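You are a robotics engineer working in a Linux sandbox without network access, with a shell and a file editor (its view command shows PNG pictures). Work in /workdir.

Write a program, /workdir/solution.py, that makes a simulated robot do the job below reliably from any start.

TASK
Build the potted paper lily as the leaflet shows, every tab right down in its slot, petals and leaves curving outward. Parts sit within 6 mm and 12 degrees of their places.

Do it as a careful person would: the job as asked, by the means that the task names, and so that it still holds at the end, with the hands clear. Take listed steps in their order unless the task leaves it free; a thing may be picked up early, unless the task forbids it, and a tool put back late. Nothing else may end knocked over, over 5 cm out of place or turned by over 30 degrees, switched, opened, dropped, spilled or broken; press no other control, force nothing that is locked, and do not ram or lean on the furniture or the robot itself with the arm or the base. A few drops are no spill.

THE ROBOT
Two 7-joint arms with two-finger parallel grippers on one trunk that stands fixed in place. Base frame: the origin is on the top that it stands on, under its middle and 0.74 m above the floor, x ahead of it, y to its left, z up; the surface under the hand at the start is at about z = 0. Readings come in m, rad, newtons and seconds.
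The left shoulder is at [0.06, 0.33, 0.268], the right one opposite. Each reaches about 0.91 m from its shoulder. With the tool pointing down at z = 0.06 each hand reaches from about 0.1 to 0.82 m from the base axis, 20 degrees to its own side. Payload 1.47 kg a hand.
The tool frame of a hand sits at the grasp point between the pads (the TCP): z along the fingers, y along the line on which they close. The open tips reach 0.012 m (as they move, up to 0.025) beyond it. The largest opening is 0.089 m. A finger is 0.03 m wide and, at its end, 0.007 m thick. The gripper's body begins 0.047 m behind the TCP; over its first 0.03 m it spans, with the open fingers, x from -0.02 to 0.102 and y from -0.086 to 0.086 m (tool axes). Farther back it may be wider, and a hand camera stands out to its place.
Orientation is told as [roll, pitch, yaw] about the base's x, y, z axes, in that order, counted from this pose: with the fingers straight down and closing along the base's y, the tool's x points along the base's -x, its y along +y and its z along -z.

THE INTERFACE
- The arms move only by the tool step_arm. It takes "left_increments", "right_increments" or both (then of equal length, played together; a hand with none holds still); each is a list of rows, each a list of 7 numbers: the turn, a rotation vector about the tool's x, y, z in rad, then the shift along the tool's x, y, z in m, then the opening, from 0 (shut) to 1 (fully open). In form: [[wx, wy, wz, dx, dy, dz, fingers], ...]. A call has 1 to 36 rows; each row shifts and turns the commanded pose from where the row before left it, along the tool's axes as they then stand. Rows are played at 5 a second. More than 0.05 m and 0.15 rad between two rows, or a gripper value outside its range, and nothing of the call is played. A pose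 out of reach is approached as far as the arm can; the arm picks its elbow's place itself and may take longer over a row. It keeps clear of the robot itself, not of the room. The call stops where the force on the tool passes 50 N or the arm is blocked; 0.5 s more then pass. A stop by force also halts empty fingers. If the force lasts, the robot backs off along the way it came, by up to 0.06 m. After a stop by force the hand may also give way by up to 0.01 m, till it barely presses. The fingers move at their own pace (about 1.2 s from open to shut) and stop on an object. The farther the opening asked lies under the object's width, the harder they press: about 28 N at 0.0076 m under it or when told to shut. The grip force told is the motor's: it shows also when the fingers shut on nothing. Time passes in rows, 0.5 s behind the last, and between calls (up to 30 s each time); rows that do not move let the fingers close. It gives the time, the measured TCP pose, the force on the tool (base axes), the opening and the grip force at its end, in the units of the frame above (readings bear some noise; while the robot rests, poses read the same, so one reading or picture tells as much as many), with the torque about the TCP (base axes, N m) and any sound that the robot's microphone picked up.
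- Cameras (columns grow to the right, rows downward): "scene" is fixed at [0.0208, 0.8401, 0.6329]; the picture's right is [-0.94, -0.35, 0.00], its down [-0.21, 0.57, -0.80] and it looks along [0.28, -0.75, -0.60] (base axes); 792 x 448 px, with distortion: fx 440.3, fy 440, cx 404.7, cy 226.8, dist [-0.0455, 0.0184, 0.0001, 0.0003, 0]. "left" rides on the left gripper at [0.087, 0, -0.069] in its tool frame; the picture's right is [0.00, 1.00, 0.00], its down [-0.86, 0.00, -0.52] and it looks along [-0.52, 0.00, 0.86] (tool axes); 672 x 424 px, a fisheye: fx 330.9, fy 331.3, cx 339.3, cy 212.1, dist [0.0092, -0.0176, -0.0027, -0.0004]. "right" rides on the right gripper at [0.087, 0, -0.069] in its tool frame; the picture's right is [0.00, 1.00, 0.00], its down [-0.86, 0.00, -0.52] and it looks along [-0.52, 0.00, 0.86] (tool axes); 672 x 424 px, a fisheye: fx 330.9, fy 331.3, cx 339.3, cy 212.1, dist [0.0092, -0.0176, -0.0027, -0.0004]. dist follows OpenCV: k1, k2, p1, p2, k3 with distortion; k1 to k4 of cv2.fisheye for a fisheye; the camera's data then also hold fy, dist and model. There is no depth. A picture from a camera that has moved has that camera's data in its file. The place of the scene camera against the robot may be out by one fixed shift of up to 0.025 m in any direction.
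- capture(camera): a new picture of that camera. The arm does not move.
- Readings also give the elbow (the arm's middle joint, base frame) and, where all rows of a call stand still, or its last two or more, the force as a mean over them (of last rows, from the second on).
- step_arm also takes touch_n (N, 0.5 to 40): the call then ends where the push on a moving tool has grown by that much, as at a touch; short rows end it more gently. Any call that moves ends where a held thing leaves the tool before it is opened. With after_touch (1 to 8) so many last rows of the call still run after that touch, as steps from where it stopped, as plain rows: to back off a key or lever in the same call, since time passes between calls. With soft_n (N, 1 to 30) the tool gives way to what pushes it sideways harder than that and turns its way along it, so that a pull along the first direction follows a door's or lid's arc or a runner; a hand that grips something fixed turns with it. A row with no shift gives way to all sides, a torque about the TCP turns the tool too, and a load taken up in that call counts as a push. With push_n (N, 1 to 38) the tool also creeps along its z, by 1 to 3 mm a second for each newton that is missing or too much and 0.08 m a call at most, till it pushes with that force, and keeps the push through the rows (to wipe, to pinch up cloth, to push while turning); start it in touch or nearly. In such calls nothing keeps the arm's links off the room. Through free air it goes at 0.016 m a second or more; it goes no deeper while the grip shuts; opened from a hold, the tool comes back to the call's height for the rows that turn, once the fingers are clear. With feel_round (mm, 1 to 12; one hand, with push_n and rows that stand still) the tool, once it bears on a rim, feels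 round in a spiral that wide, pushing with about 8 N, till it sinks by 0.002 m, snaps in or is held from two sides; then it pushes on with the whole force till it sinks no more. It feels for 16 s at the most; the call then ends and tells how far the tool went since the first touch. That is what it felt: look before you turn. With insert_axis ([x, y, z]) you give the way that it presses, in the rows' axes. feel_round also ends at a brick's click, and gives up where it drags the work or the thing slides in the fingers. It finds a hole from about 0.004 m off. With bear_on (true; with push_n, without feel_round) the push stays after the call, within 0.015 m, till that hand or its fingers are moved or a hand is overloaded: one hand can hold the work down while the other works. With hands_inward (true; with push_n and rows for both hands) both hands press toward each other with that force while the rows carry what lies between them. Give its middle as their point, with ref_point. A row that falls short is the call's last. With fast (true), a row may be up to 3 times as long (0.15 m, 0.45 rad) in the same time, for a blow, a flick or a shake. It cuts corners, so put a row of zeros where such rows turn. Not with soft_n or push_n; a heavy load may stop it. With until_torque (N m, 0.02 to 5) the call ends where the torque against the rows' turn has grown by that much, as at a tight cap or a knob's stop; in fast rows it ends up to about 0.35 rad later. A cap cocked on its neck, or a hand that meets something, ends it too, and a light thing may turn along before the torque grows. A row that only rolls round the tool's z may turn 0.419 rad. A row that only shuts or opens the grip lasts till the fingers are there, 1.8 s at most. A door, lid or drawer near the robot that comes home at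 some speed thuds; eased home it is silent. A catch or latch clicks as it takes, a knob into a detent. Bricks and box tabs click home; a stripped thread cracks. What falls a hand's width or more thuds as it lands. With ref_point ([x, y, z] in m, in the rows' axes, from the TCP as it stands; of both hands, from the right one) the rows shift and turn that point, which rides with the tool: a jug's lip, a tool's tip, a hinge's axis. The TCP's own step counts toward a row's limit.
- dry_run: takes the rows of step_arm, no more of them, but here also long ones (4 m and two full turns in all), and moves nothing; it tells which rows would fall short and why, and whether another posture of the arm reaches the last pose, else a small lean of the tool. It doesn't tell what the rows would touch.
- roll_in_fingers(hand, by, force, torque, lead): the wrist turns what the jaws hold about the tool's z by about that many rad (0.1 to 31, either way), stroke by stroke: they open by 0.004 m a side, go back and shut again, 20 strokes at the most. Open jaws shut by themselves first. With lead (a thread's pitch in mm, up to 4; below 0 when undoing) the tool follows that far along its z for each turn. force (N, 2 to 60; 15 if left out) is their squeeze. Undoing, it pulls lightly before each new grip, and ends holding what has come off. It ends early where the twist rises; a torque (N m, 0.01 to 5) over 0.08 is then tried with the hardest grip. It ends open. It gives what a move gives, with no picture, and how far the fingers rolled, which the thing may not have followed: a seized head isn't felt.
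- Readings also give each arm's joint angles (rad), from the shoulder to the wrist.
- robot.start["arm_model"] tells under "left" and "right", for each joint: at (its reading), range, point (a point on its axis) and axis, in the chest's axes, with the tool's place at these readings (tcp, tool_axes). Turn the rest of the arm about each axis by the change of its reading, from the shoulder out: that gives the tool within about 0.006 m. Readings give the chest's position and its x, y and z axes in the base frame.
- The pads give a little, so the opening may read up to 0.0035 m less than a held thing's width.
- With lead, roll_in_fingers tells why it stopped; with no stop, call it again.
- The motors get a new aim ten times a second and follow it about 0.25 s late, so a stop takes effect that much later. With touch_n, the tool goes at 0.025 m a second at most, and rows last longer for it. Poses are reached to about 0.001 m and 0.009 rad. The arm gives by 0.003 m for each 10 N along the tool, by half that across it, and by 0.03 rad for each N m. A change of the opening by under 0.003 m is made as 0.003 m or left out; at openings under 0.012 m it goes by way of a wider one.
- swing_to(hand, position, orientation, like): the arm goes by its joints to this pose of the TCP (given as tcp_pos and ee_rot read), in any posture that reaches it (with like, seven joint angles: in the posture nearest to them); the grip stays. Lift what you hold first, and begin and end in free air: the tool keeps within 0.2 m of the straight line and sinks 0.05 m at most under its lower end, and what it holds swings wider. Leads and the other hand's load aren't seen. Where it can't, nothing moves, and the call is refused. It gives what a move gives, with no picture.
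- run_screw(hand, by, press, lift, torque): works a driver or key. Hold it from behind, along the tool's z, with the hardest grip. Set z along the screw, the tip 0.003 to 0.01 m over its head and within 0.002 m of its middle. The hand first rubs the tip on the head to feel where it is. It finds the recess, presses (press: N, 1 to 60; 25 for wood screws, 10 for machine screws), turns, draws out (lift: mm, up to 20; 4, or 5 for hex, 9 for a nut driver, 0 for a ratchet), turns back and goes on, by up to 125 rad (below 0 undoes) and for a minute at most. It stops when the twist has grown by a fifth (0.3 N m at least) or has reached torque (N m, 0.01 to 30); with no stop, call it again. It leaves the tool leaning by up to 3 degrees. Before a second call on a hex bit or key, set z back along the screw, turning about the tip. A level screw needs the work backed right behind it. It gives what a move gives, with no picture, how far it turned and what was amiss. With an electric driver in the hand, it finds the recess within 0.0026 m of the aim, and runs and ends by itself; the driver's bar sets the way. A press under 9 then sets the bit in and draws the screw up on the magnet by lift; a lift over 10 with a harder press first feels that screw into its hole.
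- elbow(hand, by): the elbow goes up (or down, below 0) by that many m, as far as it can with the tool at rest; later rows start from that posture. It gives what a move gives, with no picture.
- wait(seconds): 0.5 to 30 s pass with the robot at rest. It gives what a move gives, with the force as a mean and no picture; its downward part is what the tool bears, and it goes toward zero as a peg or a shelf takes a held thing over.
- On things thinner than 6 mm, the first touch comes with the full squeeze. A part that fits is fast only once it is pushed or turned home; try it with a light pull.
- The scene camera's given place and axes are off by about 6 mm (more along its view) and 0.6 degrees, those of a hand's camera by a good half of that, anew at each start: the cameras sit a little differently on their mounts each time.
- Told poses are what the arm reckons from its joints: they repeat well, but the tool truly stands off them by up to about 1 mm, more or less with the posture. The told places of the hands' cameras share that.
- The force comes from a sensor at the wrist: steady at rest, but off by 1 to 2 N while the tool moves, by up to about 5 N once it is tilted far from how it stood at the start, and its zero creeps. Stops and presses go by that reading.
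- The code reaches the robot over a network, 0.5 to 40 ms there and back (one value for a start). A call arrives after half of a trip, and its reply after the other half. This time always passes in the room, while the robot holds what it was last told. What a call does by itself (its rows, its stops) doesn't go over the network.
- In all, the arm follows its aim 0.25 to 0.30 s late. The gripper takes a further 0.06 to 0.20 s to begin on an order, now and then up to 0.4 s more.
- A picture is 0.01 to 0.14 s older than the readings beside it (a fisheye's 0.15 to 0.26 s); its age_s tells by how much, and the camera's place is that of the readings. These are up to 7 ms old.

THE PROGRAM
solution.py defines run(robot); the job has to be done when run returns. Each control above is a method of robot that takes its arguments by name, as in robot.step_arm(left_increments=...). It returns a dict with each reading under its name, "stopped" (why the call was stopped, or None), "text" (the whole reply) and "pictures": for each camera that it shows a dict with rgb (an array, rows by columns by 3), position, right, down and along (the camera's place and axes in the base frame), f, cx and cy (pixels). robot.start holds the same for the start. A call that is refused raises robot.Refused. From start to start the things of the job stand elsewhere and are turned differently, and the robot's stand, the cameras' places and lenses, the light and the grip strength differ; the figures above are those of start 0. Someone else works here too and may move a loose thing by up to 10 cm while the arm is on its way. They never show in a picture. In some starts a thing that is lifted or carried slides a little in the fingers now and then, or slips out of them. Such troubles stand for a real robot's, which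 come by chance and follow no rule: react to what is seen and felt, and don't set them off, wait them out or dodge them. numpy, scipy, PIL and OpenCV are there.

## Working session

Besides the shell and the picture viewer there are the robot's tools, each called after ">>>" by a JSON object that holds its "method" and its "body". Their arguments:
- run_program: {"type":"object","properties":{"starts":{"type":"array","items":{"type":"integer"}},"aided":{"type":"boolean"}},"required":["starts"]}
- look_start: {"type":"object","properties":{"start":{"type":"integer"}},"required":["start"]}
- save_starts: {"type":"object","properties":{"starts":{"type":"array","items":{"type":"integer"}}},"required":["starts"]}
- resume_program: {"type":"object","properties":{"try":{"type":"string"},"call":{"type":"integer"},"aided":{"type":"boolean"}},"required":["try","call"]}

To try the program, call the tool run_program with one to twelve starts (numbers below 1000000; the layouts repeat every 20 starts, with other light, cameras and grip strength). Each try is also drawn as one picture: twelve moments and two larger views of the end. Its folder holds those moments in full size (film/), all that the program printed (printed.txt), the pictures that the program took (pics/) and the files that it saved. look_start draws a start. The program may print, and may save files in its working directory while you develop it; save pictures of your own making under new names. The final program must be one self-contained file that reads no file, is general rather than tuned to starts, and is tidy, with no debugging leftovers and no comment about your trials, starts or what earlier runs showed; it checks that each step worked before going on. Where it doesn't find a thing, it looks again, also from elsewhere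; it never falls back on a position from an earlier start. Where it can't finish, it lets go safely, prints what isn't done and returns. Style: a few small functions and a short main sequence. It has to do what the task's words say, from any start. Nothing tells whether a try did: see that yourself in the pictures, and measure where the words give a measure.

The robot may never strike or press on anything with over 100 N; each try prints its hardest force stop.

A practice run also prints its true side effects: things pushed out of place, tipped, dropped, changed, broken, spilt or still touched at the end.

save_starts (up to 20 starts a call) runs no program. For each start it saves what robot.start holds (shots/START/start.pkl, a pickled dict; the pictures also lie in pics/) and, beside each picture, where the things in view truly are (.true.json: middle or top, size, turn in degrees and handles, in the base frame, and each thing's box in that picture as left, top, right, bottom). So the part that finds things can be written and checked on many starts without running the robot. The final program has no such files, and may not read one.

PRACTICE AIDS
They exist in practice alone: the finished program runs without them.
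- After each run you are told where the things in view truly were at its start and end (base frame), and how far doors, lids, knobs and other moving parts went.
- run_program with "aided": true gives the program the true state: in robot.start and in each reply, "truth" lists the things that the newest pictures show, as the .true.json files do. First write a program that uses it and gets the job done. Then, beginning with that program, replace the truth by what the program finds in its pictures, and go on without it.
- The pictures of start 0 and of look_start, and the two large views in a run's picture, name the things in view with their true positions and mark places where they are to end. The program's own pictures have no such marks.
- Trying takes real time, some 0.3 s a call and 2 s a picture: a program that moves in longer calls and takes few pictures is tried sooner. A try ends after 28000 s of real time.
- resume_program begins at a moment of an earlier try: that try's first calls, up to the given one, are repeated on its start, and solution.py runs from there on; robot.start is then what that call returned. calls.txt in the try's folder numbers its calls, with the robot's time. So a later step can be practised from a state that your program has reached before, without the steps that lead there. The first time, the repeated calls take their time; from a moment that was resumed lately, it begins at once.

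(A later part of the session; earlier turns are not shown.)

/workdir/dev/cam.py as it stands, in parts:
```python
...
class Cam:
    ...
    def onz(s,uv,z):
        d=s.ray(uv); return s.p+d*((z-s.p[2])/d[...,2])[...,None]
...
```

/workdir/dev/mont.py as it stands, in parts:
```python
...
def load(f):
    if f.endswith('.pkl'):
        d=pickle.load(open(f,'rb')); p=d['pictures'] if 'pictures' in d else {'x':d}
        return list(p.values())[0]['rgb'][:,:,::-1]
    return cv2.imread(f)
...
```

```bash
cd /workdir; cat dev/base.py dev/cam.py dev/shape.py dev/cal2.py
```

```text
import numpy as np, cv2, pickle, os, json, time
from scipy.spatial.transform import Rotation as Rot
R0=np.diag([-1.,1.,-1.])
def rpy2R(e): return Rot.from_euler('xyz',e).as_matrix()@R0
def R2rpy(R): return Rot.from_matrix(R@R0.T).as_euler('xyz')
def unit(v): v=np.asarray(v,float); return v/np.linalg.norm(v)
CAM_P=np.array([0.087,0,-0.069]); CAM_R=np.array([[0,1,0],[-0.856,0,-0.517],[-0.517,0,0.856]]).T
class Bot:
    def __init__(s,robot):
        s.r=robot; s.last=dict(robot.start); s.grip={h:min(1,s.last[h+'_width']/0.089) for h in ('left','right')}; s.n=0
    def pose(s,h): return np.array(s.last[h+'_tcp_pos']), rpy2R(s.last[h+'_ee_rot'])
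    def upd(s,rep):
        s.last.update(rep); return rep
    def rows(s,h,p,R,g=None,step=0.04,ang=0.13):
        p0,Ra=s.pose(h); g=s.grip[h] if g is None else g
        w=Rot.from_matrix(Ra.T@R).as_rotvec(); d=np.array(p)-p0
        n=int(max(1,np.ceil(np.linalg.norm(d)/step),np.ceil(np.linalg.norm(w)/ang)))
        out=[];Rc=Ra
        for i in range(n):
            out.append([*(w/n),*(Rc.T@d/n),g]); Rc=Rc@Rot.from_rotvec(w/n).as_matrix()
        s.grip[h]=g
        return [[float(x) for x in r] for r in out]
    def go(s,h,p,R=None,g=None,step=0.04,**kw):
        if R is None: R=s.pose(h)[1]
        rows=s.rows(h,p,R,g,step)
        for i in range(0,len(rows),36):
            rep=s.upd(s.r.step_arm(**{h+'_increments':rows[i:i+36]},**kw))
        q,Q=s.pose(h)
        print('go',h,np.round(p,4),'err',np.round((q-p)*1000,1),np.round(np.degrees(Rot.from_matrix(R.T@Q).as_rotvec()),2),rep['stopped'],'F',rep[h+'_wrist_force'],'w',rep[h+'_width'],'t',rep['clock'])
        return rep
    def cap(s,c,name):
        rep=s.r.capture(camera=c); s.upd(rep)
        pic=rep['pictures'][c]
        pickle.dump(rep,open(f'{name}.pkl','wb'))
        return pic
    def look(s,h,target,dirn,dist,right,name):
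        a=unit(dirn); r=unit(np.array(right)-a*np.dot(a,right)); Rc=np.array([r,np.cross(a,r),a]).T
        R=Rc@CAM_R.T; R=Rot.from_matrix(R).as_matrix()
        p=np.array(target)-a*dist-R@CAM_P
        s.go(h,p,R); s.r.wait(seconds=0.5)
        return s.cap(h,name)
def sph(az,el):
    az,el=np.radians([az,el]); return -np.array([np.cos(az)*np.cos(el),np.sin(az)*np.cos(el),np.sin(el)])
def viewpose(target,az,el,dist,roll=0):
    a=sph(az,el); A=np.radians(az); r=np.array([np.sin(A),-np.cos(A),0]); r=Rot.from_rotvec(a*np.radians(roll)).apply(r)
    Rc=np.array([r,np.cross(a,r),a]).T; R=Rot.from_matrix(Rc@CAM_R.T).as_matrix()
    return np.array(target)-a*dist-R@CAM_P,R
def snap(b,h,name):
    w=b.upd(b.r.wait(seconds=0.5)); rep=b.r.capture(camera=h); d=dict(w); d.update(rep); pickle.dump(d,open(name+'.pkl','wb')); return d
def view(b,h,target,az,el,dist,roll=0,name='v',up=0.27):
    p,R=viewpose(target,az,el,dist,roll); q,Q=b.pose(h)
    if q[2]<up-0.01: b.go(h,[q[0],q[1],up])
    try: b.upd(b.r.swing_to(hand=h,position=[p[0],p[1],max(up,p[2])],orientation=list(R2rpy(R))))
    except b.r.Refused as e: print('refused',name,e); return
    b.go(h,p,R); return snap(b,h,name)
def frame(z,y):
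    z=unit(z); y=unit(np.array(y)-z*np.dot(z,y)); return np.array([np.cross(y,z),y,z]).T
def near(r,name,p):
    T=[t for t in r.get('truth',[]) if t['name']==name]
    if not T: return None
    t=min(T,key=lambda t:np.linalg.norm(np.array(t['centre'])-p)); return t['centre'],t['yaw'],t['tilt']
def grip(b,h,w,name='lily petal'):
    b.grip[h]=min(1,w/0.089); r=b.upd(b.r.step_arm(**{h+'_increments':[[0,0,0,0,0,0,b.grip[h]]]})); r=b.upd(b.r.wait(seconds=0.5))
    print('grip',w,r[h+'_width'],r[h+'_grasp_force'],r[h+'_wrist_force'],near(r,name,r[h+'_tcp_pos']))
def nudge(b,h,d,n=1,name=None,**kw):
    R=b.pose(h)[1]; r=b.upd(b.r.step_arm(**{h+'_increments':[[0,0,0,*map(float,R.T@np.array(d)/n),b.grip[h]]]*n},**kw))
    if name: print('nudge',np.round(np.array(d)*1000,1),r[h+'_tcp_pos'],r[h+'_ee_rot'],r[h+'_wrist_force'],r[h+'_torque'],r[h+'_width'],near(r,name,r[h+'_tcp_pos']),r['stopped'])
    return r
def yawR(a): return Rot.from_rotvec([0,0,np.radians(a)]).as_matrix()@R0
import numpy as np, cv2, pickle, glob
from scipy.spatial.transform import Rotation as Rot
from scipy.optimize import least_squares
class Cam:
    def __init__(s,pic,cal=np.zeros(6)):
        s.pic=pic; s.rgb=pic['rgb']; s.set(cal)
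    def set(s,cal):
        pic=s.pic
        R=Rot.from_matrix(np.array([pic['right'],pic['down'],pic['along']]).T).as_matrix()
        s.p=np.array(pic['position'])+R@cal[:3]; s.R=R@Rot.from_rotvec(cal[3:6]).as_matrix()
        s.f=np.array([pic['f'],pic['fy']])*(1+(cal[6] if len(cal)>6 else 0)); s.c=np.array([pic['cx'],pic['cy']]); s.k=np.array(pic['dist']); return s
    def proj(s,X):
        q=(np.asarray(X)-s.p)@s.R; r=np.hypot(q[...,0],q[...,1])+1e-12; t=np.arctan2(r,q[...,2]); t2=t*t; k=s.k
        td=t*(1+t2*(k[0]+t2*(k[1]+t2*(k[2]+t2*k[3]))))
        return q[...,:2]*(td/r)[...,None]*s.f+s.c
    def ray(s,uv):
        m=(np.asarray(uv,float)-s.c)/s.f; td=np.linalg.norm(m,axis=-1)+1e-12; t=td.copy(); k=s.k
        for _ in range(8):
            t2=t*t; t=td/(1+t2*(k[0]+t2*(k[1]+t2*(k[2]+t2*k[3]))))
        return np.concatenate([m*(np.sin(t)/td)[...,None],np.cos(t)[...,None]],-1)@s.R.T
    def onz(s,uv,z):
        d=s.ray(uv); return s.p+d*((z-s.p[2])/d[...,2])[...,None]
def load(f,cal=np.zeros(6)):
    d=pickle.load(open(f,'rb')); c=Cam(list(d['pictures'].values())[0],cal); c.d=d; return c
import sys; sys.path.insert(0,'dev')
from cam import *
from scipy.interpolate import CubicSpline
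np.set_printoptions(precision=3,suppress=True,linewidth=170)
def grid_faces(n,m,wrap=False):
    i,j=np.meshgrid(np.arange(n-1),np.arange(m if wrap else m-1),indexing='ij'); a=(i*m+j).ravel(); b=(i*m+(j+1)%m).ravel()
    return np.vstack([np.c_[a,b,b+m],np.c_[a,b+m,a+m]])
def loft(rings):
    rings=np.array(rings); n,m=rings.shape[:2]
    r=np.concatenate([rings[:1].mean(1,keepdims=True).repeat(m,1),rings,rings[-1:].mean(1,keepdims=True).repeat(m,1)])
    return r.reshape(-1,3),grid_faces(n+2,m,True)
def box(x,y,z0,z1,n=4):
    return loft([[[x/2,y/2,z],[-x/2,y/2,z],[-x/2,-y/2,z],[x/2,-y/2,z]] for z in np.linspace(z0,z1,n)])
def rod(zs,rs,m=16,ey=1):
    a=np.arange(m)*2*np.pi/m; return loft([np.c_[r*np.cos(a),ey*r*np.sin(a),0*a+z] for z,r in zip(zs,rs)])
def blade(x0,z0,L,th,ws,cup,t,n=30):
    u=np.linspace(0,1,n); T=CubicSpline(np.linspace(0,1,len(th)),th)(u); Tm=(T[1:]+T[:-1])/2
    x=x0+np.r_[0,np.cumsum(np.sin(Tm))]*L/(n-1); z=z0+np.r_[0,np.cumsum(np.cos(Tm))]*L/(n-1)
    w=np.maximum(CubicSpline([0,.15,.3,.45,.6,.75,.9,1],ws)(u),1e-4); v=np.array([-1,-.5,0,.5,1,1,.5,0,-.5,-1]); side=np.r_[[1]*5,[-1]*5]
    h=(cup[0]*w+cup[1]*w*w/.0175)[:,None]*v**2+side*t/2
    return loft(np.stack([x[:,None]-h*np.cos(T)[:,None],w[:,None]*v,z[:,None]+h*np.sin(T)[:,None]],-1))
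def join(parts):
    V=[];F=[];Lb=[];o=0
    for (v,f),l in parts: V.append(v);F.append(f+o);Lb+= [l]*len(v);o+=len(v)
    return np.vstack(V),np.vstack(F),np.array(Lb)
def contour(c,V,F):
    uv=c.proj(V); a,b,d=uv[F[:,0]],uv[F[:,1]],uv[F[:,2]]
    area=(b-a)[:,0]*(d-a)[:,1]-(b-a)[:,1]*(d-a)[:,0]
    fr=F[area>1e-9]; E=np.vstack([fr[:,[0,1]],fr[:,[1,2]],fr[:,[2,0]]]); N=len(V)
    E=E[~np.isin(E[:,0]*N+E[:,1],E[:,1]*N+E[:,0])]
    d=uv[E[:,1]]-uv[E[:,0]]; ln=np.linalg.norm(d,axis=1); k=np.where(ln>1,np.ceil(ln/3),0).astype(int)
    idx=np.repeat(np.arange(len(E)),k); t=np.concatenate([(np.arange(n)+.5)/n for n in k if n])
    E=E[idx]; nrm=np.c_[d[idx,1],-d[idx,0]]/ln[idx,None]; p=uv[E[:,0]]+d[idx]*t[:,None]
    m=np.zeros((424*3,672*3),np.uint8)
    for tri in np.round((uv[fr]*3+1)*16).astype(np.int32): cv2.fillConvexPoly(m,tri,1,8,4)
    ok=(p>4).all(1)&(p<[667,419]).all(1)
    for s in (0.8,2.0):
        q=np.clip(np.round((p+nrm*s)*3+1).astype(int),0,[672*3-1,424*3-1]); ok&=m[q[:,1],q[:,0]]==0
    return E[ok],t[ok],nrm[ok],p[ok]
def scores(rgb):
    im=cv2.GaussianBlur(rgb.astype(np.float32),(0,0),0.6); r,g,b=im[...,0],im[...,1],im[...,2]; s=im.max(2)+12
    o=np.minimum(np.clip(((r-b)/s-.45)/.2,0,1),np.clip(((r-g)/s-.15)/.1,0,1))
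    gr=np.minimum(np.clip(((g-b)/s-.3)/.15,0,1),np.clip(((g-r)/s-.05)/.1,0,1))
    st=np.minimum(np.clip(((g-b)/s-.25)/.1,0,1),np.clip(((g-r)/s+.02)/.06,0,1))
    return im,[o,gr,st]
def search(c,p,nrm,lab,rng):
    if not hasattr(c,'sc'): c.im,c.sc=scores(c.rgb)
    s=np.arange(-rng-2,rng+2.01,.25); q=(p[:,None]+nrm[:,None]*s[:,None]).astype(np.float32)
    S=np.choose(lab[:,None],[cv2.remap(m,q[...,0],q[...,1],cv2.INTER_LINEAR) for m in c.sc]); I=cv2.remap(c.im,q[...,0],q[...,1],cv2.INTER_LINEAR)
    drop=S[:,:-16]-S[:,16:]; drop=np.maximum(drop,S[:,4:-12]-S[:,16:]); g=np.linalg.norm(I[:,10:-6]-I[:,6:-10],axis=2); g=cv2.GaussianBlur(g,(5,1),1)
    val=g*np.clip(drop*2,0,1)*np.exp(-.5*(s[8:-8]/rng)**2); k=val.argmax(1); i=np.arange(len(k))
    return s[8:-8][k],(drop[i,k]>.4)&(k>0)&(k<val.shape[1]-1)
def fit(make,x,sig,items,poses,rngs=(10,8,6,4,3,3,2,2,2)):
    # items: (cam, pose index)
    x0=x.copy(); nv=len(items); sh=np.zeros((nv,2))
    for rng in rngs:
        V,F,Lb=make(x); obs=[]
        for n,(c,k) in enumerate(items):
            W=Rot.from_rotvec(poses[k,3:]).apply(V)+poses[k,:3]; E,t,nrm,p=contour(c,W,F); p=p+sh[n]; d,ok=search(c,p,nrm,Lb[E[:,0]],rng)
            obs.append((E[ok],t[ok,None],nrm[ok],(p+nrm*d[:,None])[ok]))
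        def res(y):
            V=make(y[:len(x)])[0]; P=y[len(x):len(x)+poses.size].reshape(-1,6); S=y[len(x)+poses.size:].reshape(-1,2); out=[]
            for n,((c,k),(E,t,nrm,q)) in enumerate(zip(items,obs)):
                X=Rot.from_rotvec(P[k,3:]).apply(V[E[:,0]]*(1-t)+V[E[:,1]]*t)+P[k,:3]; out.append(((c.proj(X)+S[n]-q)*nrm).sum(1))
            return np.concatenate(out+[(y[:len(x)]-x0)/sig,S.ravel()*1,S.ravel()*1,S.ravel()*1,S.ravel()*1,S.ravel()*1,S.ravel()*1])
        s=least_squares(res,np.r_[x,poses.ravel(),sh.ravel()],x_scale='jac',loss='cauchy',f_scale=max(.5,rng/4),max_nfev=6)
        x=s.x[:len(x)]; poses=s.x[len(x):len(x)+poses.size].reshape(-1,6); sh=s.x[len(x)+poses.size:].reshape(-1,2)
        print(rng,len(s.fun),np.median(np.abs(s.fun)))
    return x,poses,sh
def overlay(make,x,items,poses,sh,out,cols=5,size=360):
    V,F,Lb=make(x); T=[]
    for n,(c,k) in enumerate(items):
        W=Rot.from_rotvec(poses[k,3:]).apply(V)+poses[k,:3]; p=contour(c,W,F)[3]+sh[n]
        m=(p.min(0)+p.max(0))/2; z=size/((p.max(0)-p.min(0)).max()+16); A=np.array([[z,0,size/2-z*m[0]],[0,z,size/2-z*m[1]]])
        im=cv2.warpAffine((255*(c.rgb[:,:,::-1]/255.)**.75).astype(np.uint8),A,(size,size),flags=cv2.INTER_CUBIC)
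        for q in p*z+A[:,2]: cv2.circle(im,tuple(np.round(q).astype(int)),1,(255,255,0),-1)
        T.append(im)
    while len(T)%cols: T.append(0*T[0])
    cv2.imwrite(out,np.vstack([np.hstack(T[i:i+cols]) for i in range(0,len(T),cols)]))
import sys; sys.path.insert(0,'dev')
from cam import *
np.set_printoptions(precision=3,suppress=True,linewidth=150)
R='runs/003_start0/'
def blob(c,P,size):
    g=np.arange(-60,61)*.0002; X,Y=np.meshgrid(g,g); Q=np.stack([X+P[0],Y+P[1],0*X+P[2]],-1)
    uv=c.proj(Q).astype(np.float32)
    if uv.min()<3 or uv[...,0].max()>668 or uv[...,1].max()>420: return
    d=c.p-P
    if d[2]/np.linalg.norm(d)<0.45: return
    T=cv2.remap(c.rgb[...,1].astype(np.float32),uv[...,0],uv[...,1],cv2.INTER_CUBIC)
    bg=cv2.morphologyEx(cv2.GaussianBlur(T,(0,0),2),cv2.MORPH_CLOSE,cv2.getStructuringElement(cv2.MORPH_ELLIPSE,(45,45)))
    m=(T<0.58*bg).astype(np.uint8); n,l,st,ce=cv2.connectedComponentsWithStats(m)
    ok=[i for i in range(1,n) if 0.6*size<st[i,4]*.04<1.5*size and np.linalg.norm(ce[i]-60)<28 and bg[l==i].mean()>45]
    if len(ok)!=1: return
    i=ok[0]; r=cv2.minAreaRect(np.argwhere(l==i)[:,::-1].astype(np.float32))
    return c.proj(P+np.r_[(ce[i]-60)*.0002,0]),np.sort(r[1])*.2+.2
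def model(x):
    ang=np.radians(-90+60*np.arange(6)); c=np.array([.315,.075,.121])
    M=np.vstack([c,c+np.c_[x[0]*np.cos(ang),x[0]*np.sin(ang),0*ang],[.315,.075-x[1],x[2]]]+[[x[3],.075+s*y,.024] for s in(1,-1) for y in(.16,.30)]+[[x[4],x[5],x[6]]])
    return M
size=[33]+[48]*7+[44]*4+[30]
F={'left':sorted(glob.glob(R+'pot*.pkl')+glob.glob(R+'pet*.pkl')+glob.glob(R+'sta*.pkl'))+['runs/002_start0/pot_top.pkl','runs/002_start0/pot_a.pkl','runs/002_start0/petal_a.pkl','runs/002_start0/petal_top.pkl'],'right':sorted(glob.glob(R+'rpot*.pkl')+glob.glob(R+'spr*.pkl'))}
C={h:[load(f) for f in F[h]] for h in F}
x=np.r_[np.zeros(12),.0187,.036,.066,.26,.41,.235,.024]
for it in range(3):
    M=model(x[12:]); obs=[]
    for k,h in enumerate(C):
        for c in C[h]:
            c.set(x[6*k:6*k+6])
            for j,P in enumerate(M):
                o=blob(c,P,size[j])
                if o: obs.append((k,c,j,*o))
    def res(x):
        M=model(x[12:]); return np.concatenate([c.set(x[6*k:6*k+6]).proj(M[j])-uv for k,c,j,uv,_ in obs]+[(x[12:]-x0[12:])*10])
    x0=x.copy(); s=least_squares(res,x,x_scale=1e-3,loss='soft_l1'); x=s.x
    print(len(obs),np.bincount([o[2] for o in obs]),'L',x[:3]*1000,np.degrees(x[3:6]),'R',x[6:9]*1000,np.degrees(x[9:12]),x[12:]*1000,np.median(np.abs(s.fun)))
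for j in range(13): print(j,np.median([o[4] for o in obs if o[2]==j] or [0],0))
r=s.fun[:2*len(obs)].reshape(-1,2)
for h in C:
    for f,c in zip(F[h],C[h]):
        i=[n for n,o in enumerate(obs) if o[1] is c]
        if i: print(f[-12:],len(i),r[i].mean(0),r[i].std(0))
np.save('dev/cal0.npy',x)
```

```bash
cd /workdir; cat dev/fitpetal.py dev/fitspray.py dev/ov.py dev/crop.py dev/mont.py; cat dev/e4.py; ls runs/003_start0 runs/005_start0; ls shots/0 shots/0/pics; cat shots/0/pics/*left.true.json | head -60
```

```text
from shape import *
cal=np.load('dev/cal0.npy'); R='runs/003_start0/'
L=lambda f,r=R:load(r+f+'.pkl',cal[6:12] if f[:3] in('rpo','spr') else cal[:6])
def make(x):
    return join([(box(x[0],x[1],0,x[2]),1),(blade(x[3],x[2],x[4],x[5:10],x[10:18],x[18:20],x[20]),0)])
x=np.r_[.005,.012,.008,0,.11,np.radians([5,30,60,90,125]),.0045,.008,.013,.0165,.0172,.0145,.008,.0005,.15,0,.001]
sig=np.r_[[.002]*4,.02,[.5]*5,[.005]*8,.3,.3,.001]
items=[(L(f'pet{i:02d}'),0) for i in range(7)]+[(L('petal_a','runs/002_start0/'),0),(L('petal_top','runs/002_start0/'),0),(L('spr02'),1),(L('spr03'),1),(L('spr05'),1)]
poses=np.array([[.26,.305,.024,0,.07,0],[.26,-.155,.024,0,.07,0]])
x,poses,sh=fit(make,x,sig,items,poses,(14,12,10,8,6,4,3,3,2,2))
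print(x[:5]*1000,np.degrees(x[5:10]),x[10:18]*1000,x[18:20],x[20]*1000); print(poses[:,:3]*1000,np.degrees(poses[:,3:]),sh)
V=make(x)[0]; print(V.min(0),V.max(0))
np.save('dev/petal0.npy',x)
overlay(make,x,items,poses,sh,'view/a.png',4,400)
from shape import *
cal=np.load('dev/cal0.npy'); R='runs/003_start0/'
L=lambda f,r=R:load(r+f+'.pkl',cal[6:12] if f[:3] in('rpo','spr') else cal[:6])
def make(x):
    parts=[(box(x[0],x[1],0,x[2]),1)]
    for a,l,ws in ((0,x[4],1),(x[19],x[20],x[21]),(-x[19],x[20],x[21])):
        V,F=blade(x[3],x[2],l,x[5:10],x[10:18]*ws,[x[18],0],.0005); parts.append(((Rot.from_rotvec([0,0,a]).apply(V),F),1))
    return join(parts)
x=np.r_[.005,.014,.018,0,.1,np.radians([15,60,90,110,130]),.005,.007,.009,.009,.008,.006,.003,.0005,.15,.55,.085,1]
sig=np.r_[[.002]*4,.02,[.5]*5,[.003]*8,.2,.3,.02,.1]
items=[(L(f),0) for f in ['spr00','spr01','spr02','spr03','spr04','spr05','spr06','pot09','pot10','pot06']]
poses=np.array([np.r_[.41,-.075,.024,(Rot.from_rotvec([0,0,-np.pi/2])*Rot.from_rotvec([0,.065,0])).as_rotvec()]])
x,poses,sh=fit(make,x,sig,items,poses,(18,14,12,10,8,6,4,3,3,2,2))
print(x[:5]*1000,np.degrees(x[5:10]),x[10:18]*1000,x[18:]); print(poses[:,:3]*1000,Rot.from_rotvec(poses[:,3:]).as_euler('xyz',True),sh.ravel())
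V=make(x)[0]; print(V.min(0),V.max(0))
np.save('dev/spray0.npy',x)
overlay(make,x,items,poses,sh,'view/a.png',5,300)
def make(x):
    return join([(rod([-x[0],-x[0]+.001,-x[0]+.003,0,0,.002,.015,.03,.043,.05],[x[1]*.3,x[1]*.8,x[1],x[1],*x[2:8]]),2)])
x=np.array([.014,.0027,.006,.0063,.0067,.0067,.006,.005])
items=[(L(f),0) for f in ['sta00','sta01','sta02','pot02','pot08']]
c=items[0][0]
ax=np.array([np.cos(np.radians(124)),np.sin(np.radians(124)),.1]); ax/=np.linalg.norm(ax)
poses=np.array([np.r_[np.array([.475,.177,.019])-ax*.035,Rot.align_vectors([ax],[[0,0,1]])[0].as_rotvec()]])
x,poses,sh=fit(make,x,np.full(8,.002),items,poses,(18,14,12,10,8,6,4,3,3,2,2))
print(x*1000,poses[:,:3]*1000,Rot.from_rotvec(poses[:,3:]).apply([0,0,1]),sh.ravel())
overlay(make,x,items,poses,sh,'view/b.png',5,300)
cv2.imwrite('view/a.png',np.vstack([cv2.imread('view/a.png'),cv2.imread('view/b.png')]))
import sys; sys.path.insert(0,'dev')
exec(open('src/00_head.py').read()+open('src/30_arm.py').read())
import pickle; from cam import load
from crop import sheet
def draw(im,proj,S,pos,f,col):
    for s in S:
        uv=proj(s[None,:3])[0]; r=f*s[3]/np.linalg.norm(s[:3]-pos)
        if np.abs(uv).max()<3000: cv2.circle(im,(int(uv[0]),int(uv[1])),int(r),col,1)
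T=[]
for s in (10,3,14,12):
    d=pickle.load(open(f'shots/{s}/start.pkl','rb')); p=d['pictures']['scene']; im=p['rgb'][:,:,::-1].copy()
    R=np.array([p['right'],p['down'],p['along']]); K=np.array([[p['f'],0,p['cx']],[0,p['fy'],p['cy']],[0,0,1]])
    proj=lambda X:cv2.projectPoints((X-p['position'])@R.T,np.zeros(3),np.zeros(3),K,np.array(p['dist']))[0].reshape(-1,2)
    draw(im,proj,POLE,p['position'],p['f'],(0,0,255))
    for h in HANDS:
        c=Chain(d,h); q=np.array([d[h+'_joint angles']]); draw(im,proj,np.vstack([c.spheres(q)[0],c.column]),p['position'],p['f'],(255,0,0))
    if s==10: im=cv2.resize(im[:336,150:744],(792,448))
    T.append(im)
cal=np.load('dev/cal0.npy'); st=pickle.load(open('shots/0/start.pkl','rb'))
for k in (4,5):
    c=load(f'runs/005_start0/side{k-1 if k==4 else k}.pkl' if 0 else f'runs/005_start0/side{k}.pkl',cal[6:12]); d=c.d; im=(255*(c.rgb[:,:,::-1]/255.)**.5).astype(np.uint8)
    tool=pose(d['left_tcp_pos'],Rotation.from_euler('xyz',d['left_ee_rot']).as_matrix())@DOWN
    print(gap(Chain(st,'left').tool_pose(d['left_joint angles'])[0],tool))
    im=cv2.resize(im[150:,150:546],None,fx=2,fy=2)[:548]
    draw(im,lambda X:(c.proj(X)-[150,150])*2,carried(tool,hand_spheres(.034)),c.p,660,(0,255,255)); T.append(im[100:548])
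pic=st['pictures']['left']; tool=pose(st['left_tcp_pos'])@DOWN; print(inv(tool)@pose(pic['position'],np.array([pic['right'],pic['down'],pic['along']]).T),CAMERA)
sheet(T,2,'view/a.png')
from cam import *
def crop(c,P,half,size=400,gam=.6,up=True):
    a=np.array(P)-c.p; D=np.linalg.norm(a); a/=D; r=np.cross(a,[0,0,1.]) if abs(a[2])<.97 else np.array([0,-1.,0]); r-=a*(a@r); r/=np.linalg.norm(r); d=np.cross(a,r)
    g=np.linspace(-half,half,size); X,Y=np.meshgrid(g,g); uv=c.proj(np.array(P)+X[...,None]*r+Y[...,None]*d).astype(np.float32)
    return cv2.remap((255*(c.rgb[:,:,::-1]/255.)**gam).astype(np.uint8),uv[...,0],uv[...,1],cv2.INTER_CUBIC)
def sheet(T,cols,out):
    T=list(T)
    while len(T)%cols: T.append(0*T[0])
    cv2.imwrite(out,np.vstack([np.hstack(T[i:i+cols]) for i in range(0,len(T),cols)]))
import sys,pickle,numpy as np,cv2
def load(f):
    if f.endswith('.pkl'):
        d=pickle.load(open(f,'rb')); p=d['pictures'] if 'pictures' in d else {'x':d}
        return list(p.values())[0]['rgb'][:,:,::-1]
    return cv2.imread(f)
out=sys.argv[1]; cols=int(sys.argv[2]); sc=float(sys.argv[3])
ims=[cv2.resize(load(f),None,fx=sc,fy=sc,interpolation=cv2.INTER_CUBIC if sc>1 else cv2.INTER_AREA) for f in sys.argv[4:]]
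h=max(i.shape[0] for i in ims); w=max(i.shape[1] for i in ims)
W=np.zeros((h*((len(ims)+cols-1)//cols),w*cols,3),np.uint8)
for i,im in enumerate(ims): W[(i//cols)*h:(i//cols)*h+im.shape[0],(i%cols)*w:(i%cols)*w+im.shape[1]]=im
cv2.imwrite(out,W)
def run(robot):
    b=Bot(robot); rng=np.random.default_rng(0)
    b.go('right',[0.35,-0.25,0.35])
    b.go('left',[0.302,0.305,0.2]); grip(b,'left',0.05)
    b.go('left',[0.302,0.305,0.097]); grip(b,'left',0.031)
    b.go('left',[0.302,0.305,0.13],step=0.005); b.go('left',[0.42,0.35,0.17]); snap(b,'left','hand0')
    b.go('left',[0.42,0.35,0.3]); b.go('left',[0.33,0.1,0.30])
    for k,(az,el,d,tz) in enumerate([(270,0,.2,.245),(235,10,.2,.245),(315,10,.2,.245),(270,0,.3,.36)]):
        p,R=viewpose([.31,.1,tz],az,el,d); b.go('right',p,R); snap(b,'right',f'side{k}'); snap(b,'left',f'own{k}')
    for k,a in enumerate((-90,-135,-180)):
        b.go('left',[0.33,0.1,0.30],yawR(a)); snap(b,'right',f'side{k+4}'); snap(b,'left',f'own{k+4}')
    b.go('left',[0.33,0.1,0.30],yawR(-90)); b.go('left',[0.33,0.1,0.30],yawR(0))
    b.go('right',[0.35,-0.25,0.35],R0)
    b.go('left',[0.42,0.35,0.3]); b.go('left',[0.42,0.35,0.12])
    log=[]
    for i in range(60):
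        d=rng.normal(size=3)*(.0003 if i<30 else .001)
        r=nudge(b,'left',d); log.append([*d,*r['left_tcp_pos'],*r['left_ee_rot'],*r['left_joint angles']])
    np.save('fine.npy',log)
    b.go('left',[0.42,0.35,0.099])
    for i in range(9): nudge(b,'left',[0,0,-.001],3,'lily petal')
    snap(b,'left','press'); nudge(b,'left',[0,0,.01],3,'lily petal'); grip(b,'left',0.0); nudge(b,'left',[0,0,-.008],3,'lily petal')
    for i in range(6): nudge(b,'left',[0,0,-.001],3,'lily petal')
    nudge(b,'left',[0,0,.05],3,'lily petal')
    b.go('left',[0.42,0.45,0.3])
    S='leaf spray'
    for k,(x,z,w) in enumerate([(.005,.062,.05),(.05,.06,.089),(.061,.068,.022)]):
        grip(b,'right',w,S); b.go('right',[.41,-.075-x,.2],yawR(-45)); b.go('right',[.41,-.075-x,.15],yawR(-90)); snap(b,'right',f'sp{k}a'); b.go('right',[.41,-.075-x,z],step=.01)
        grip(b,'right',0,S); snap(b,'right',f'sp{k}b'); nudge(b,'right',[0,0,.008],4,S); nudge(b,'right',[0,0,-.008],4,S); grip(b,'right',w,S); b.go('right',[.41,-.075-x,.2])
runs/003_start0:
calls.txt
film
film.png
pet00.pkl
pet01.pkl
pet02.pkl
pet03.pkl
pet04.pkl
pet05.pkl
pet06.pkl
pics
pot00.pkl
pot01.pkl
pot02.pkl
pot03.pkl
pot04.pkl
pot05.pkl
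pot06.pkl
pot07.pkl
pot08.pkl
pot09.pkl
pot10.pkl
printed.txt
rpot00.pkl
rpot01.pkl
rpot02.pkl
rpot03.pkl
rpot04.pkl
solution.py
spr00.pkl
spr01.pkl
spr02.pkl
spr03.pkl
spr04.pkl
spr05.pkl
spr06.pkl
sta00.pkl
sta01.pkl
sta02.pkl

runs/005_start0:
calls.txt
film
film.png
fine.npy
hand0.pkl
own0.pkl
own1.pkl
own2.pkl
own3.pkl
own4.pkl
own5.pkl
own6.pkl
pics
press.pkl
printed.txt
side0.pkl
side1.pkl
side2.pkl
side3.pkl
side4.pkl
side5.pkl
side6.pkl
solution.py
sp0a.pkl
sp0b.pkl
sp1a.pkl
sp1b.pkl
sp2a.pkl
sp2b.pkl
shots/0:
pics
start.pkl

shots/0/pics:
000_left.json
000_left.png
000_left.true.json
000_right.json
000_right.png
000_right.true.json
000_scene.json
000_scene.png
000_scene.true.json
{"time_s": 0.0, "things": [{"name": "leaf spray", "centre": [0.41, -0.116, 0.035], "size": [0.089, 0.073, 0.056], "yaw": -90.0, "tilt": 4, "foot_top_z": [0.005, 0.066], "box": [55, 133, 102, 183]}, {"name": "stamen bunch", "centre": [0.475, 0.177, 0.019], "size": [0.028, 0.032, 0.099], "yaw": 124.0, "tilt": 84, "foot_top_z": [0.0, 0.037], "box": [235, 161, 291, 204]}, {"name": "lily petal", "centre": [0.178, 0.166, 0.01], "size": [0.082, 0.035, 0.081], "yaw": -7.0, "tilt": 78, "foot_top_z": [-0.018, 0.038], "box": [195, -76, 279, -8]}, {"name": "lily petal", "centre": [0.3, 0.305, 0.048], "size": [0.082, 0.035, 0.081], "yaw": 0.0, "tilt": 4, "foot_top_z": [0.005, 0.091], "box": [344, 12, 383, 94]}, {"name": "lily petal", "centre": [0.254, 0.471, 0.008], "size": [0.082, 0.035, 0.081], "yaw": -115.0, "tilt": 77, "foot_top_z": [-0.024, 0.041], "box": [477, -14, 531, 73]}, {"name": "lily petal", "centre": [0.198, -0.087, 0.016], "size": [0.082, 0.035, 0.081], "yaw": -7.0, "tilt": 84, "foot_top_z": [-0.013, 0.045], "box": [42, -21, 107, 53]}, {"name": "lily petal", "centre": [0.3, -0.155, 0.048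], "size": [0.082, 0.035, 0.081], "yaw": 0.0, "tilt": 4, "foot_top_z": [0.005, 0.091], "box": [16, 64, 52, 133]}, {"name": "lily petal", "centre": [0.146, -0.2, 0.008], "size": [0.082, 0.035, 0.081], "yaw": -5.0, "tilt": 77, "foot_top_z": [-0.024, 0.041], "box": [4, -28, 59, 49]}, {"name": "lily leaflet", "centre": [0.635, 0.075, 0.133], "size": [0.42, 0.193, 0.265], "yaw": -90.0, "tilt": 0, "foot_top_z": [0.0, 0.265], "box": [42, 217, 341, 444]}, {"name": "lily pot", "centre": [0.315, 0.075, 0.065], "size": [0.112, 0.112, 0.112], "yaw": -90.0, "tilt": 0, "foot_top_z": [0.009, 0.121], "box": [101, 19, 214, 135]}, {"name": "lily project board", "centre": [0.36, 0.075, 0.012], "size": [0.74, 0.3, 0.024], "yaw": -90.0, "tilt": 0, "foot_top_z": [0.0, 0.024], "box": [-12, -14, 502, 210]}]}
```

View /workdir/start0/pics/000_scene.png

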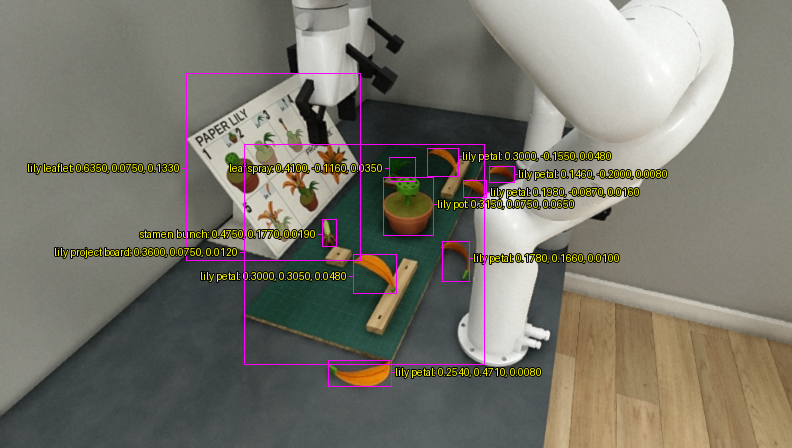

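View /workdir/start0/pics/000_left.png

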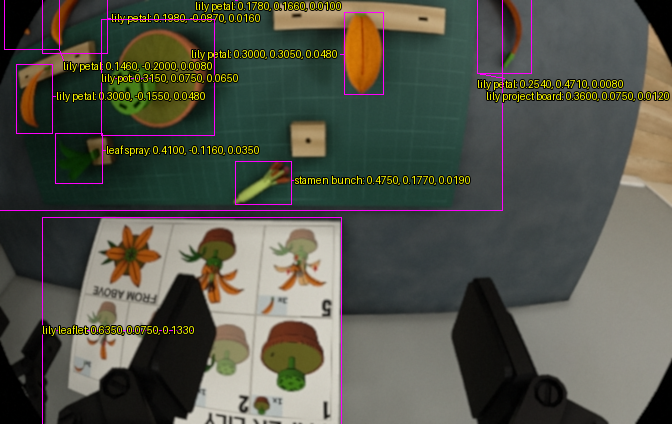

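View /workdir/start0/pics/000_right.png

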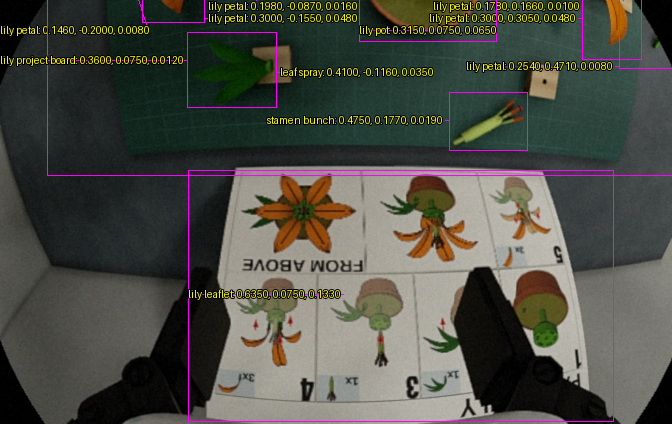

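```bash
cd /workdir; python3 dev/mont.py view/a.png 4 0.6 $(for i in $(seq 0 19); do echo shots/$i/pics/000_left.png; done); python3 - <<'E'
import json,glob,pickle,numpy as np
for s in range(20):
    d=pickle.load(open(f'shots/{s}/start.pkl','rb'))
    T={}
    for c in ('scene','left','right'):
        for t in json.load(open(f'shots/{s}/pics/000_{c}.true.json'))['things']: T[(t['name'],tuple(t['centre']))]=t
    pot=[t for t in T.values() if t['name']=='lily pot']
    print(s,pot[0]['centre'] if pot else None,'L',d['left_tcp_pos'],'R',d['right_tcp_pos'],[ (t['centre'],t['yaw'],t['tilt']) for t in T.values() if t['name'] in('lily petal',) and t['tilt']>10], [(t['centre'],t['yaw'],t['tilt']) for t in T.values() if t['name']=='stamen bunch'])
E
```

```text
0 [0.315, 0.075, 0.065] L [0.3665, 0.2828, 0.3415] R [0.4628, -0.0019, 0.3115] [([0.178, 0.166, 0.01], -7.0, 78), ([0.254, 0.471, 0.008], -115.0, 77), ([0.198, -0.087, 0.016], -7.0, 84), ([0.146, -0.2, 0.008], -5.0, 77)] [([0.475, 0.177, 0.019], 124.0, 84)]
1 [0.315, -0.125, 0.065] L [0.3883, 0.053, 0.3121] R [0.4232, -0.4363, 0.3202] [([0.174, -0.443, 0.008], -43.0, 77)] [([0.506, -0.054, 0.017], 173.0, 81)]
2 [0.265, -0.075, 0.065] L [0.3776, 0.1018, 0.3788] R [0.319, -0.2279, 0.3825] [([0.01, 0.169, 0.008], -37.0, 77), ([0.235, 0.321, 0.01], 83.0, 77)] [([0.321, 0.12, 0.019], 95.0, 84)]
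3 [0.315, 0.175, 0.065] L [0.3273, 0.4647, 0.3718] R [0.3891, 0.0404, 0.3386] [([0.196, 0.257, 0.011], 86.0, 69), ([0.22, 0.56, 0.007], -70.0, 75), ([0.151, 0.007, 0.008], -41.0, 77), ([0.111, -0.169, 0.008], -12.0, 77)] [([0.458, 0.181, 0.019], 101.0, 84)]
4 [0.265, -0.075, 0.065] L [0.3183, 0.0292, 0.3669] R [0.317, -0.2297, 0.3835] [([0.091, 0.198, 0.008], -6.0, 77), ([0.145, -0.227, 0.017], -2.0, 84), ([0.255, -0.452, 0.018], 80.0, 85)] [([0.367, 0.039, 0.019], 26.0, 84)]
5 [0.315, 0.025, 0.065] L [0.4204, 0.1946, 0.3087] R [0.3816, -0.0918, 0.3254] [([0.174, -0.136, 0.012], 12.0, 80)] [([0.376, 0.159, 0.019], -4.0, 84)]
6 [0.315, 0.075, 0.065] L [0.3709, 0.2765, 0.3503] R [0.3884, -0.0523, 0.322] [([0.159, 0.126, 0.008], -21.0, 77), ([0.239, 0.451, 0.008], -103.0, 77), ([0.176, -0.066, 0.019], 37.0, 86), ([0.19, -0.209, 0.014], -93.0, 85)] [([0.482, 0.126, 0.019], -127.0, 84)]
7 [0.315, -0.025, 0.065] L [0.3666, 0.1381, 0.3175] R [0.3682, -0.1317, 0.3589] [([0.134, 0.152, 0.008], -79.0, 77), ([0.186, -0.358, 0.013], 4.0, 81)] [([0.493, 0.069, 0.016], 10.0, 89)]
8 [0.315, 0.025, 0.065] L [0.3953, 0.2403, 0.2926] R [0.4439, -0.1314, 0.2814] [([0.239, -0.381, 0.032], 28.0, 145)] [([0.374, 0.129, 0.019], 39.0, 84)]
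9 [0.265, 0.075, 0.065] L [0.3454, 0.3079, 0.386] R [0.3873, -0.0575, 0.3406] [([0.298, -0.327, 0.006], -116.0, 69)] [([0.326, 0.295, 0.019], -170.0, 84)]
10 [0.315, 0.025, 0.065] L [0.3352, 0.2022, 0.3752] R [0.3877, -0.0557, 0.292] [([0.239, 0.423, 0.014], -70.0, 82)] [([0.494, -0.088, 0.019], -109.0, 84)]
11 [0.315, 0.025, 0.065] L [0.3934, 0.244, 0.3009] R [0.3739, -0.1165, 0.3535] [([0.19, 0.065, 0.015], 0.0, 83), ([0.219, 0.433, 0.032], -115.0, 137), ([0.203, -0.061, 0.019], -7.0, 86), ([0.212, -0.304, 0.008], -32.0, 77)] [([0.488, -0.06, 0.019], -89.0, 84)]
12 [0.315, 0.175, 0.065] L [0.35, 0.4924, 0.3381] R [0.4546, 0.0875, 0.2871] [([0.192, 0.239, 0.014], -71.0, 85), ([0.109, 0.456, 0.008], -78.0, 77), ([0.148, -0.017, 0.008], -52.0, 77)] [([0.371, 0.312, 0.019], -36.0, 84)]
13 [0.315, 0.075, 0.065] L [0.4747, 0.4666, 0.2999] R [0.4629, -0.0105, 0.3627] [([0.198, 0.186, 0.01], 157.0, 67), ([0.226, 0.479, 0.032], -153.0, 145), ([0.176, -0.071, 0.008], -24.0, 77), ([0.189, -0.269, 0.015], 29.0, 83)] [([0.477, 0.059, 0.018], -58.0, 84)]
14 [0.315, -0.025, 0.065] L [0.4264, 0.1802, 0.2779] R [0.3769, -0.1059, 0.2916] [([0.06, 0.164, 0.008], -35.0, 77), ([0.449, 0.38, 0.014], 166.0, 85), ([0.168, -0.123, 0.008], -20.0, 77)] [([0.418, 0.002, 0.019], -179.0, 84)]
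15 [0.265, -0.075, 0.065] L [0.3847, 0.073, 0.354] R [0.4069, -0.2196, 0.3128] [([0.14, -0.163, 0.014], -99.0, 85), ([0.075, -0.46, 0.008], -18.0, 77)] [([0.402, 0.058, 0.019], 2.0, 84)]
16 [0.315, -0.025, 0.065] L [0.3696, 0.1301, 0.3167] R [0.4274, -0.1765, 0.2917] [([0.109, -0.157, 0.008], -46.0, 77), ([0.249, -0.423, 0.014], -21.0, 85)] [([0.414, -0.141, 0.019], -112.0, 83)]
17 [0.265, -0.075, 0.065] L [0.3839, 0.0772, 0.3193] R [0.4019, -0.2298, 0.3038] [([0.278, 0.314, 0.008], -143.0, 77)] [([0.433, -0.011, 0.018], 82.0, 85)]
18 [0.315, -0.225, 0.065] L [0.3171, -0.0441, 0.3801] R [0.3197, -0.3948, 0.3694] [([0.157, -0.082, 0.008], -101.0, 77), ([0.216, 0.212, 0.008], -80.0, 77), ([0.148, -0.489, 0.008], -28.0, 77)] [([0.427, -0.153, 0.019], 112.0, 84)]
19 [0.315, -0.125, 0.065] L [0.4627, -0.013, 0.3542] R [0.3973, -0.4906, 0.2831] [([0.156, -0.087, 0.008], -31.0, 77), ([0.238, 0.291, 0.01], -61.0, 79)] [([0.409, -0.22, 0.025], -115.0, 93)]
```

View /workdir/view/a.png

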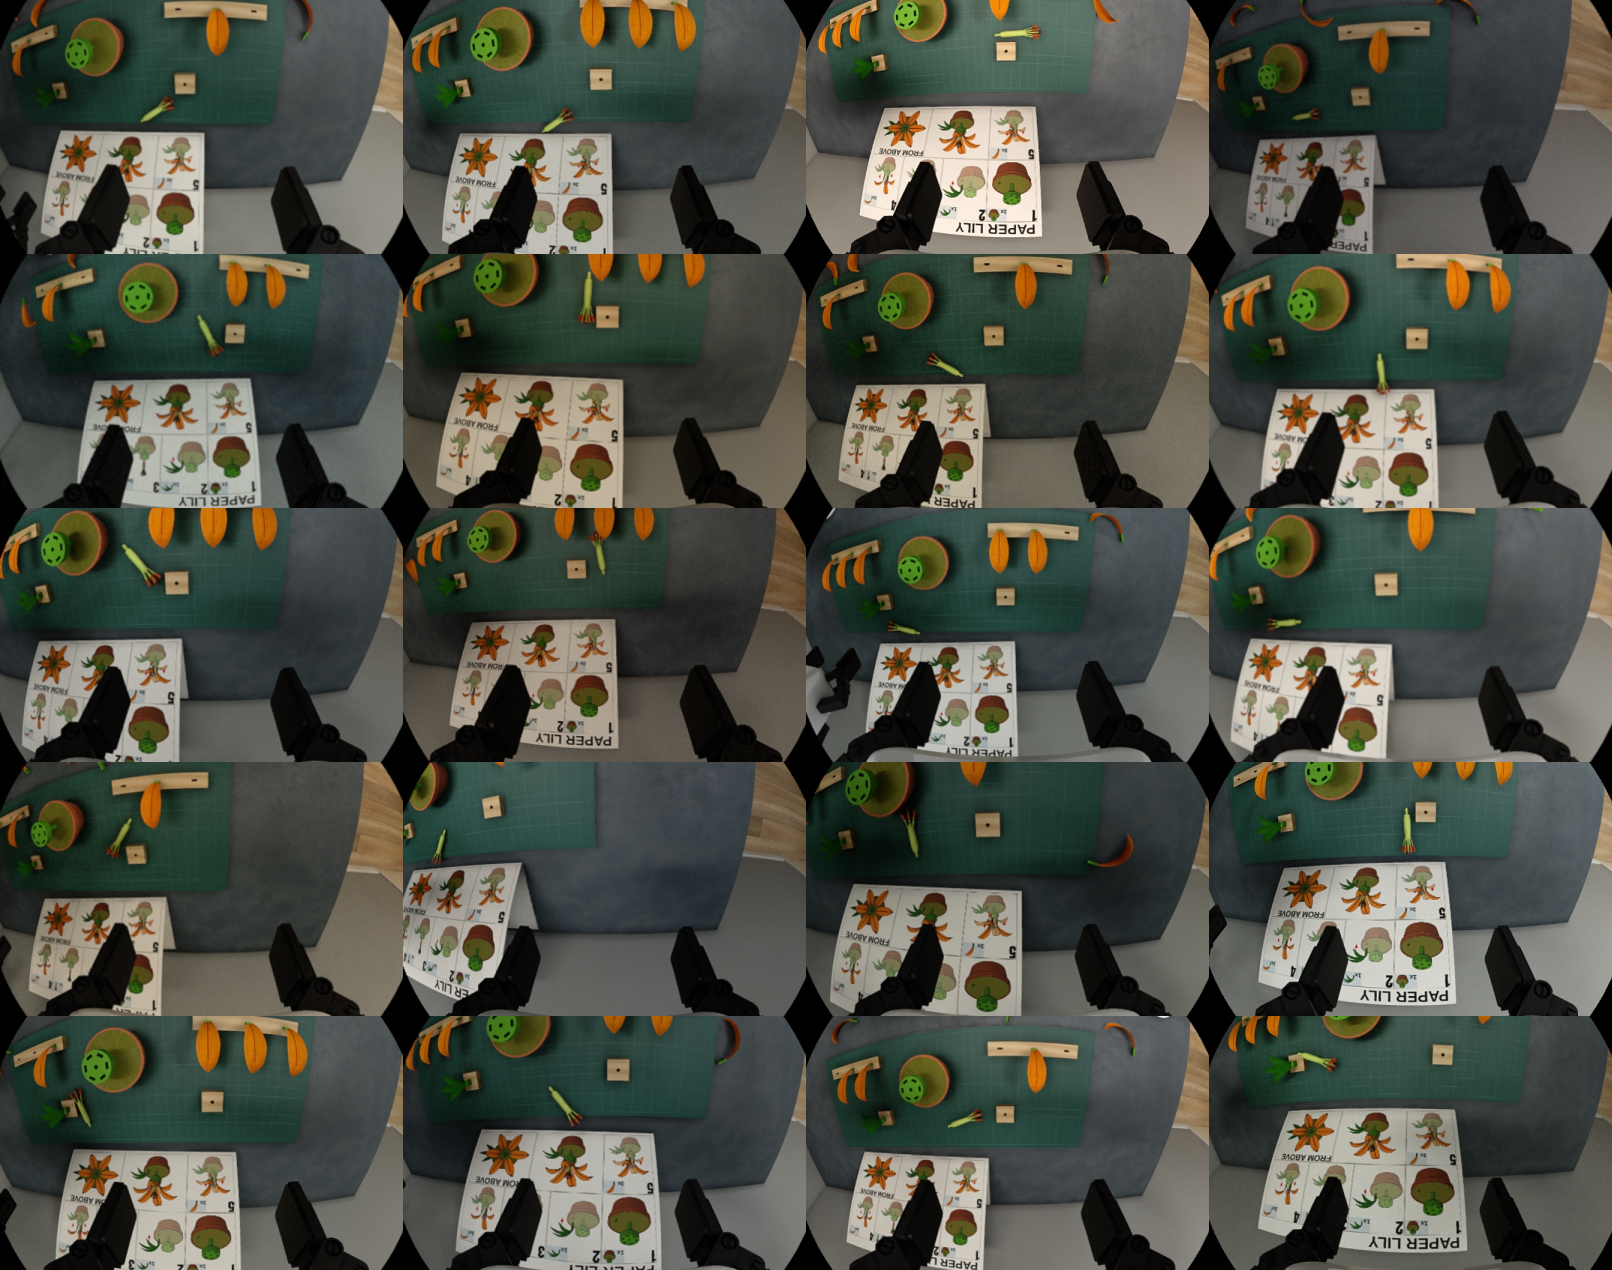

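```bash
cd /workdir; cat > dev/col.py <<'E'
import sys; sys.path.insert(0,'dev')
from cam import *
import json
H=np.zeros((700,700,3)); N=np.zeros((700,700))
rows=[]
for s in range(20):
    d=pickle.load(open(f'shots/{s}/start.pkl','rb'))
    for h in ('left','right'):
        c=Cam(d['pictures'][h]); T=json.load(open(f'shots/{s}/pics/000_{h}.true.json'))['things']
        b=[t for t in T if 'board' in t['name']][0]['centre']
        im=cv2.GaussianBlur(c.rgb.astype(np.float32),(0,0),.8)
        v,u=np.mgrid[:424,:672]; P=c.onz(np.stack([u,v],-1),.02)
        m=(P[...,0]<b[0]+.16)&(P[...,0]>0)&(abs(P[...,1]-b[1])<.5)&(v<260)&(im.max(2)>25)
        mb=m&(abs(P[...,1]-b[1])<.35)&(abs(P[...,0]-b[0])<.14)
        board=np.median(im[mb],0); rows.append(board)
        x=im[m]
        if len(sys.argv)>1: x=x*np.array([.48,1,.85])*board[1]/board
        r,g,bl=(x/(x.sum(1,keepdims=True))).T
        i=np.clip((700-g*800).astype(int),0,699); j=np.clip((r*800).astype(int),0,699)
        np.add.at(H,(i,j),x/x.max(1,keepdims=True)); np.add.at(N,(i,j),1)
rows=np.array(rows); print(np.round(np.c_[rows[:,1],rows[:,0]/rows[:,1],rows[:,2]/rows[:,1]],2).T)
img=(H/np.maximum(N,1)[...,None]*np.clip(np.log1p(N)/4.5,0,1)[...,None]*255).astype(np.uint8)[:,:,::-1].copy()
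for k in range(1,9):
    cv2.line(img,(k*80,0),(k*80,699),(60,60,60)); cv2.line(img,(0,700-k*80),(699,700-k*80),(60,60,60)); cv2.putText(img,str(k/10),(k*80,695),0,.4,(255,255,255)); cv2.putText(img,str(k/10),(0,700-k*80),0,.4,(255,255,255))
cv2.imwrite('view/b.png' if len(sys.argv)>1 else 'view/a.png',img)
E
python3 dev/col.py; python3 dev/col.py 1 >/dev/null; python3 dev/mont.py view/a.png 2 1 view/a.png view/b.png
```

```text
[[ 66.04  58.22  78.5   90.4  102.6  101.37  47.77  51.63  65.23  54.81
   64.61  71.95  61.62  60.76  72.74  59.47  66.65  69.73  59.86  71.97
   66.8   62.8   78.18  65.35  59.76  50.3   82.22  77.93  54.43  64.
   79.02 102.95  71.45  75.55  63.28  72.33  71.25  64.89  76.95  87.08]
 [  0.58   0.59   0.69   0.73   0.75   0.75   0.54   0.59   0.56   0.55
    0.67   0.67   0.6    0.66   0.63   0.61   0.57   0.6    0.69   0.68
    0.58   0.65   0.63   0.69   0.57   0.55   0.65   0.59   0.53   0.55
    0.62   0.69   0.65   0.63   0.57   0.61   0.62   0.65   0.64   0.66]
 [  0.78   0.78   0.75   0.77   0.81   0.76   0.81   0.67   0.72   0.79
    0.62   0.63   0.68   0.65   0.71   0.71   0.73   0.78   0.71   0.76
    0.76   0.64   0.82   0.78   0.7    0.72   0.9    0.9    0.77   0.66
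    0.84   0.83   0.75   0.82   0.8    0.81   0.81   0.77   0.84   0.7 ]]
```

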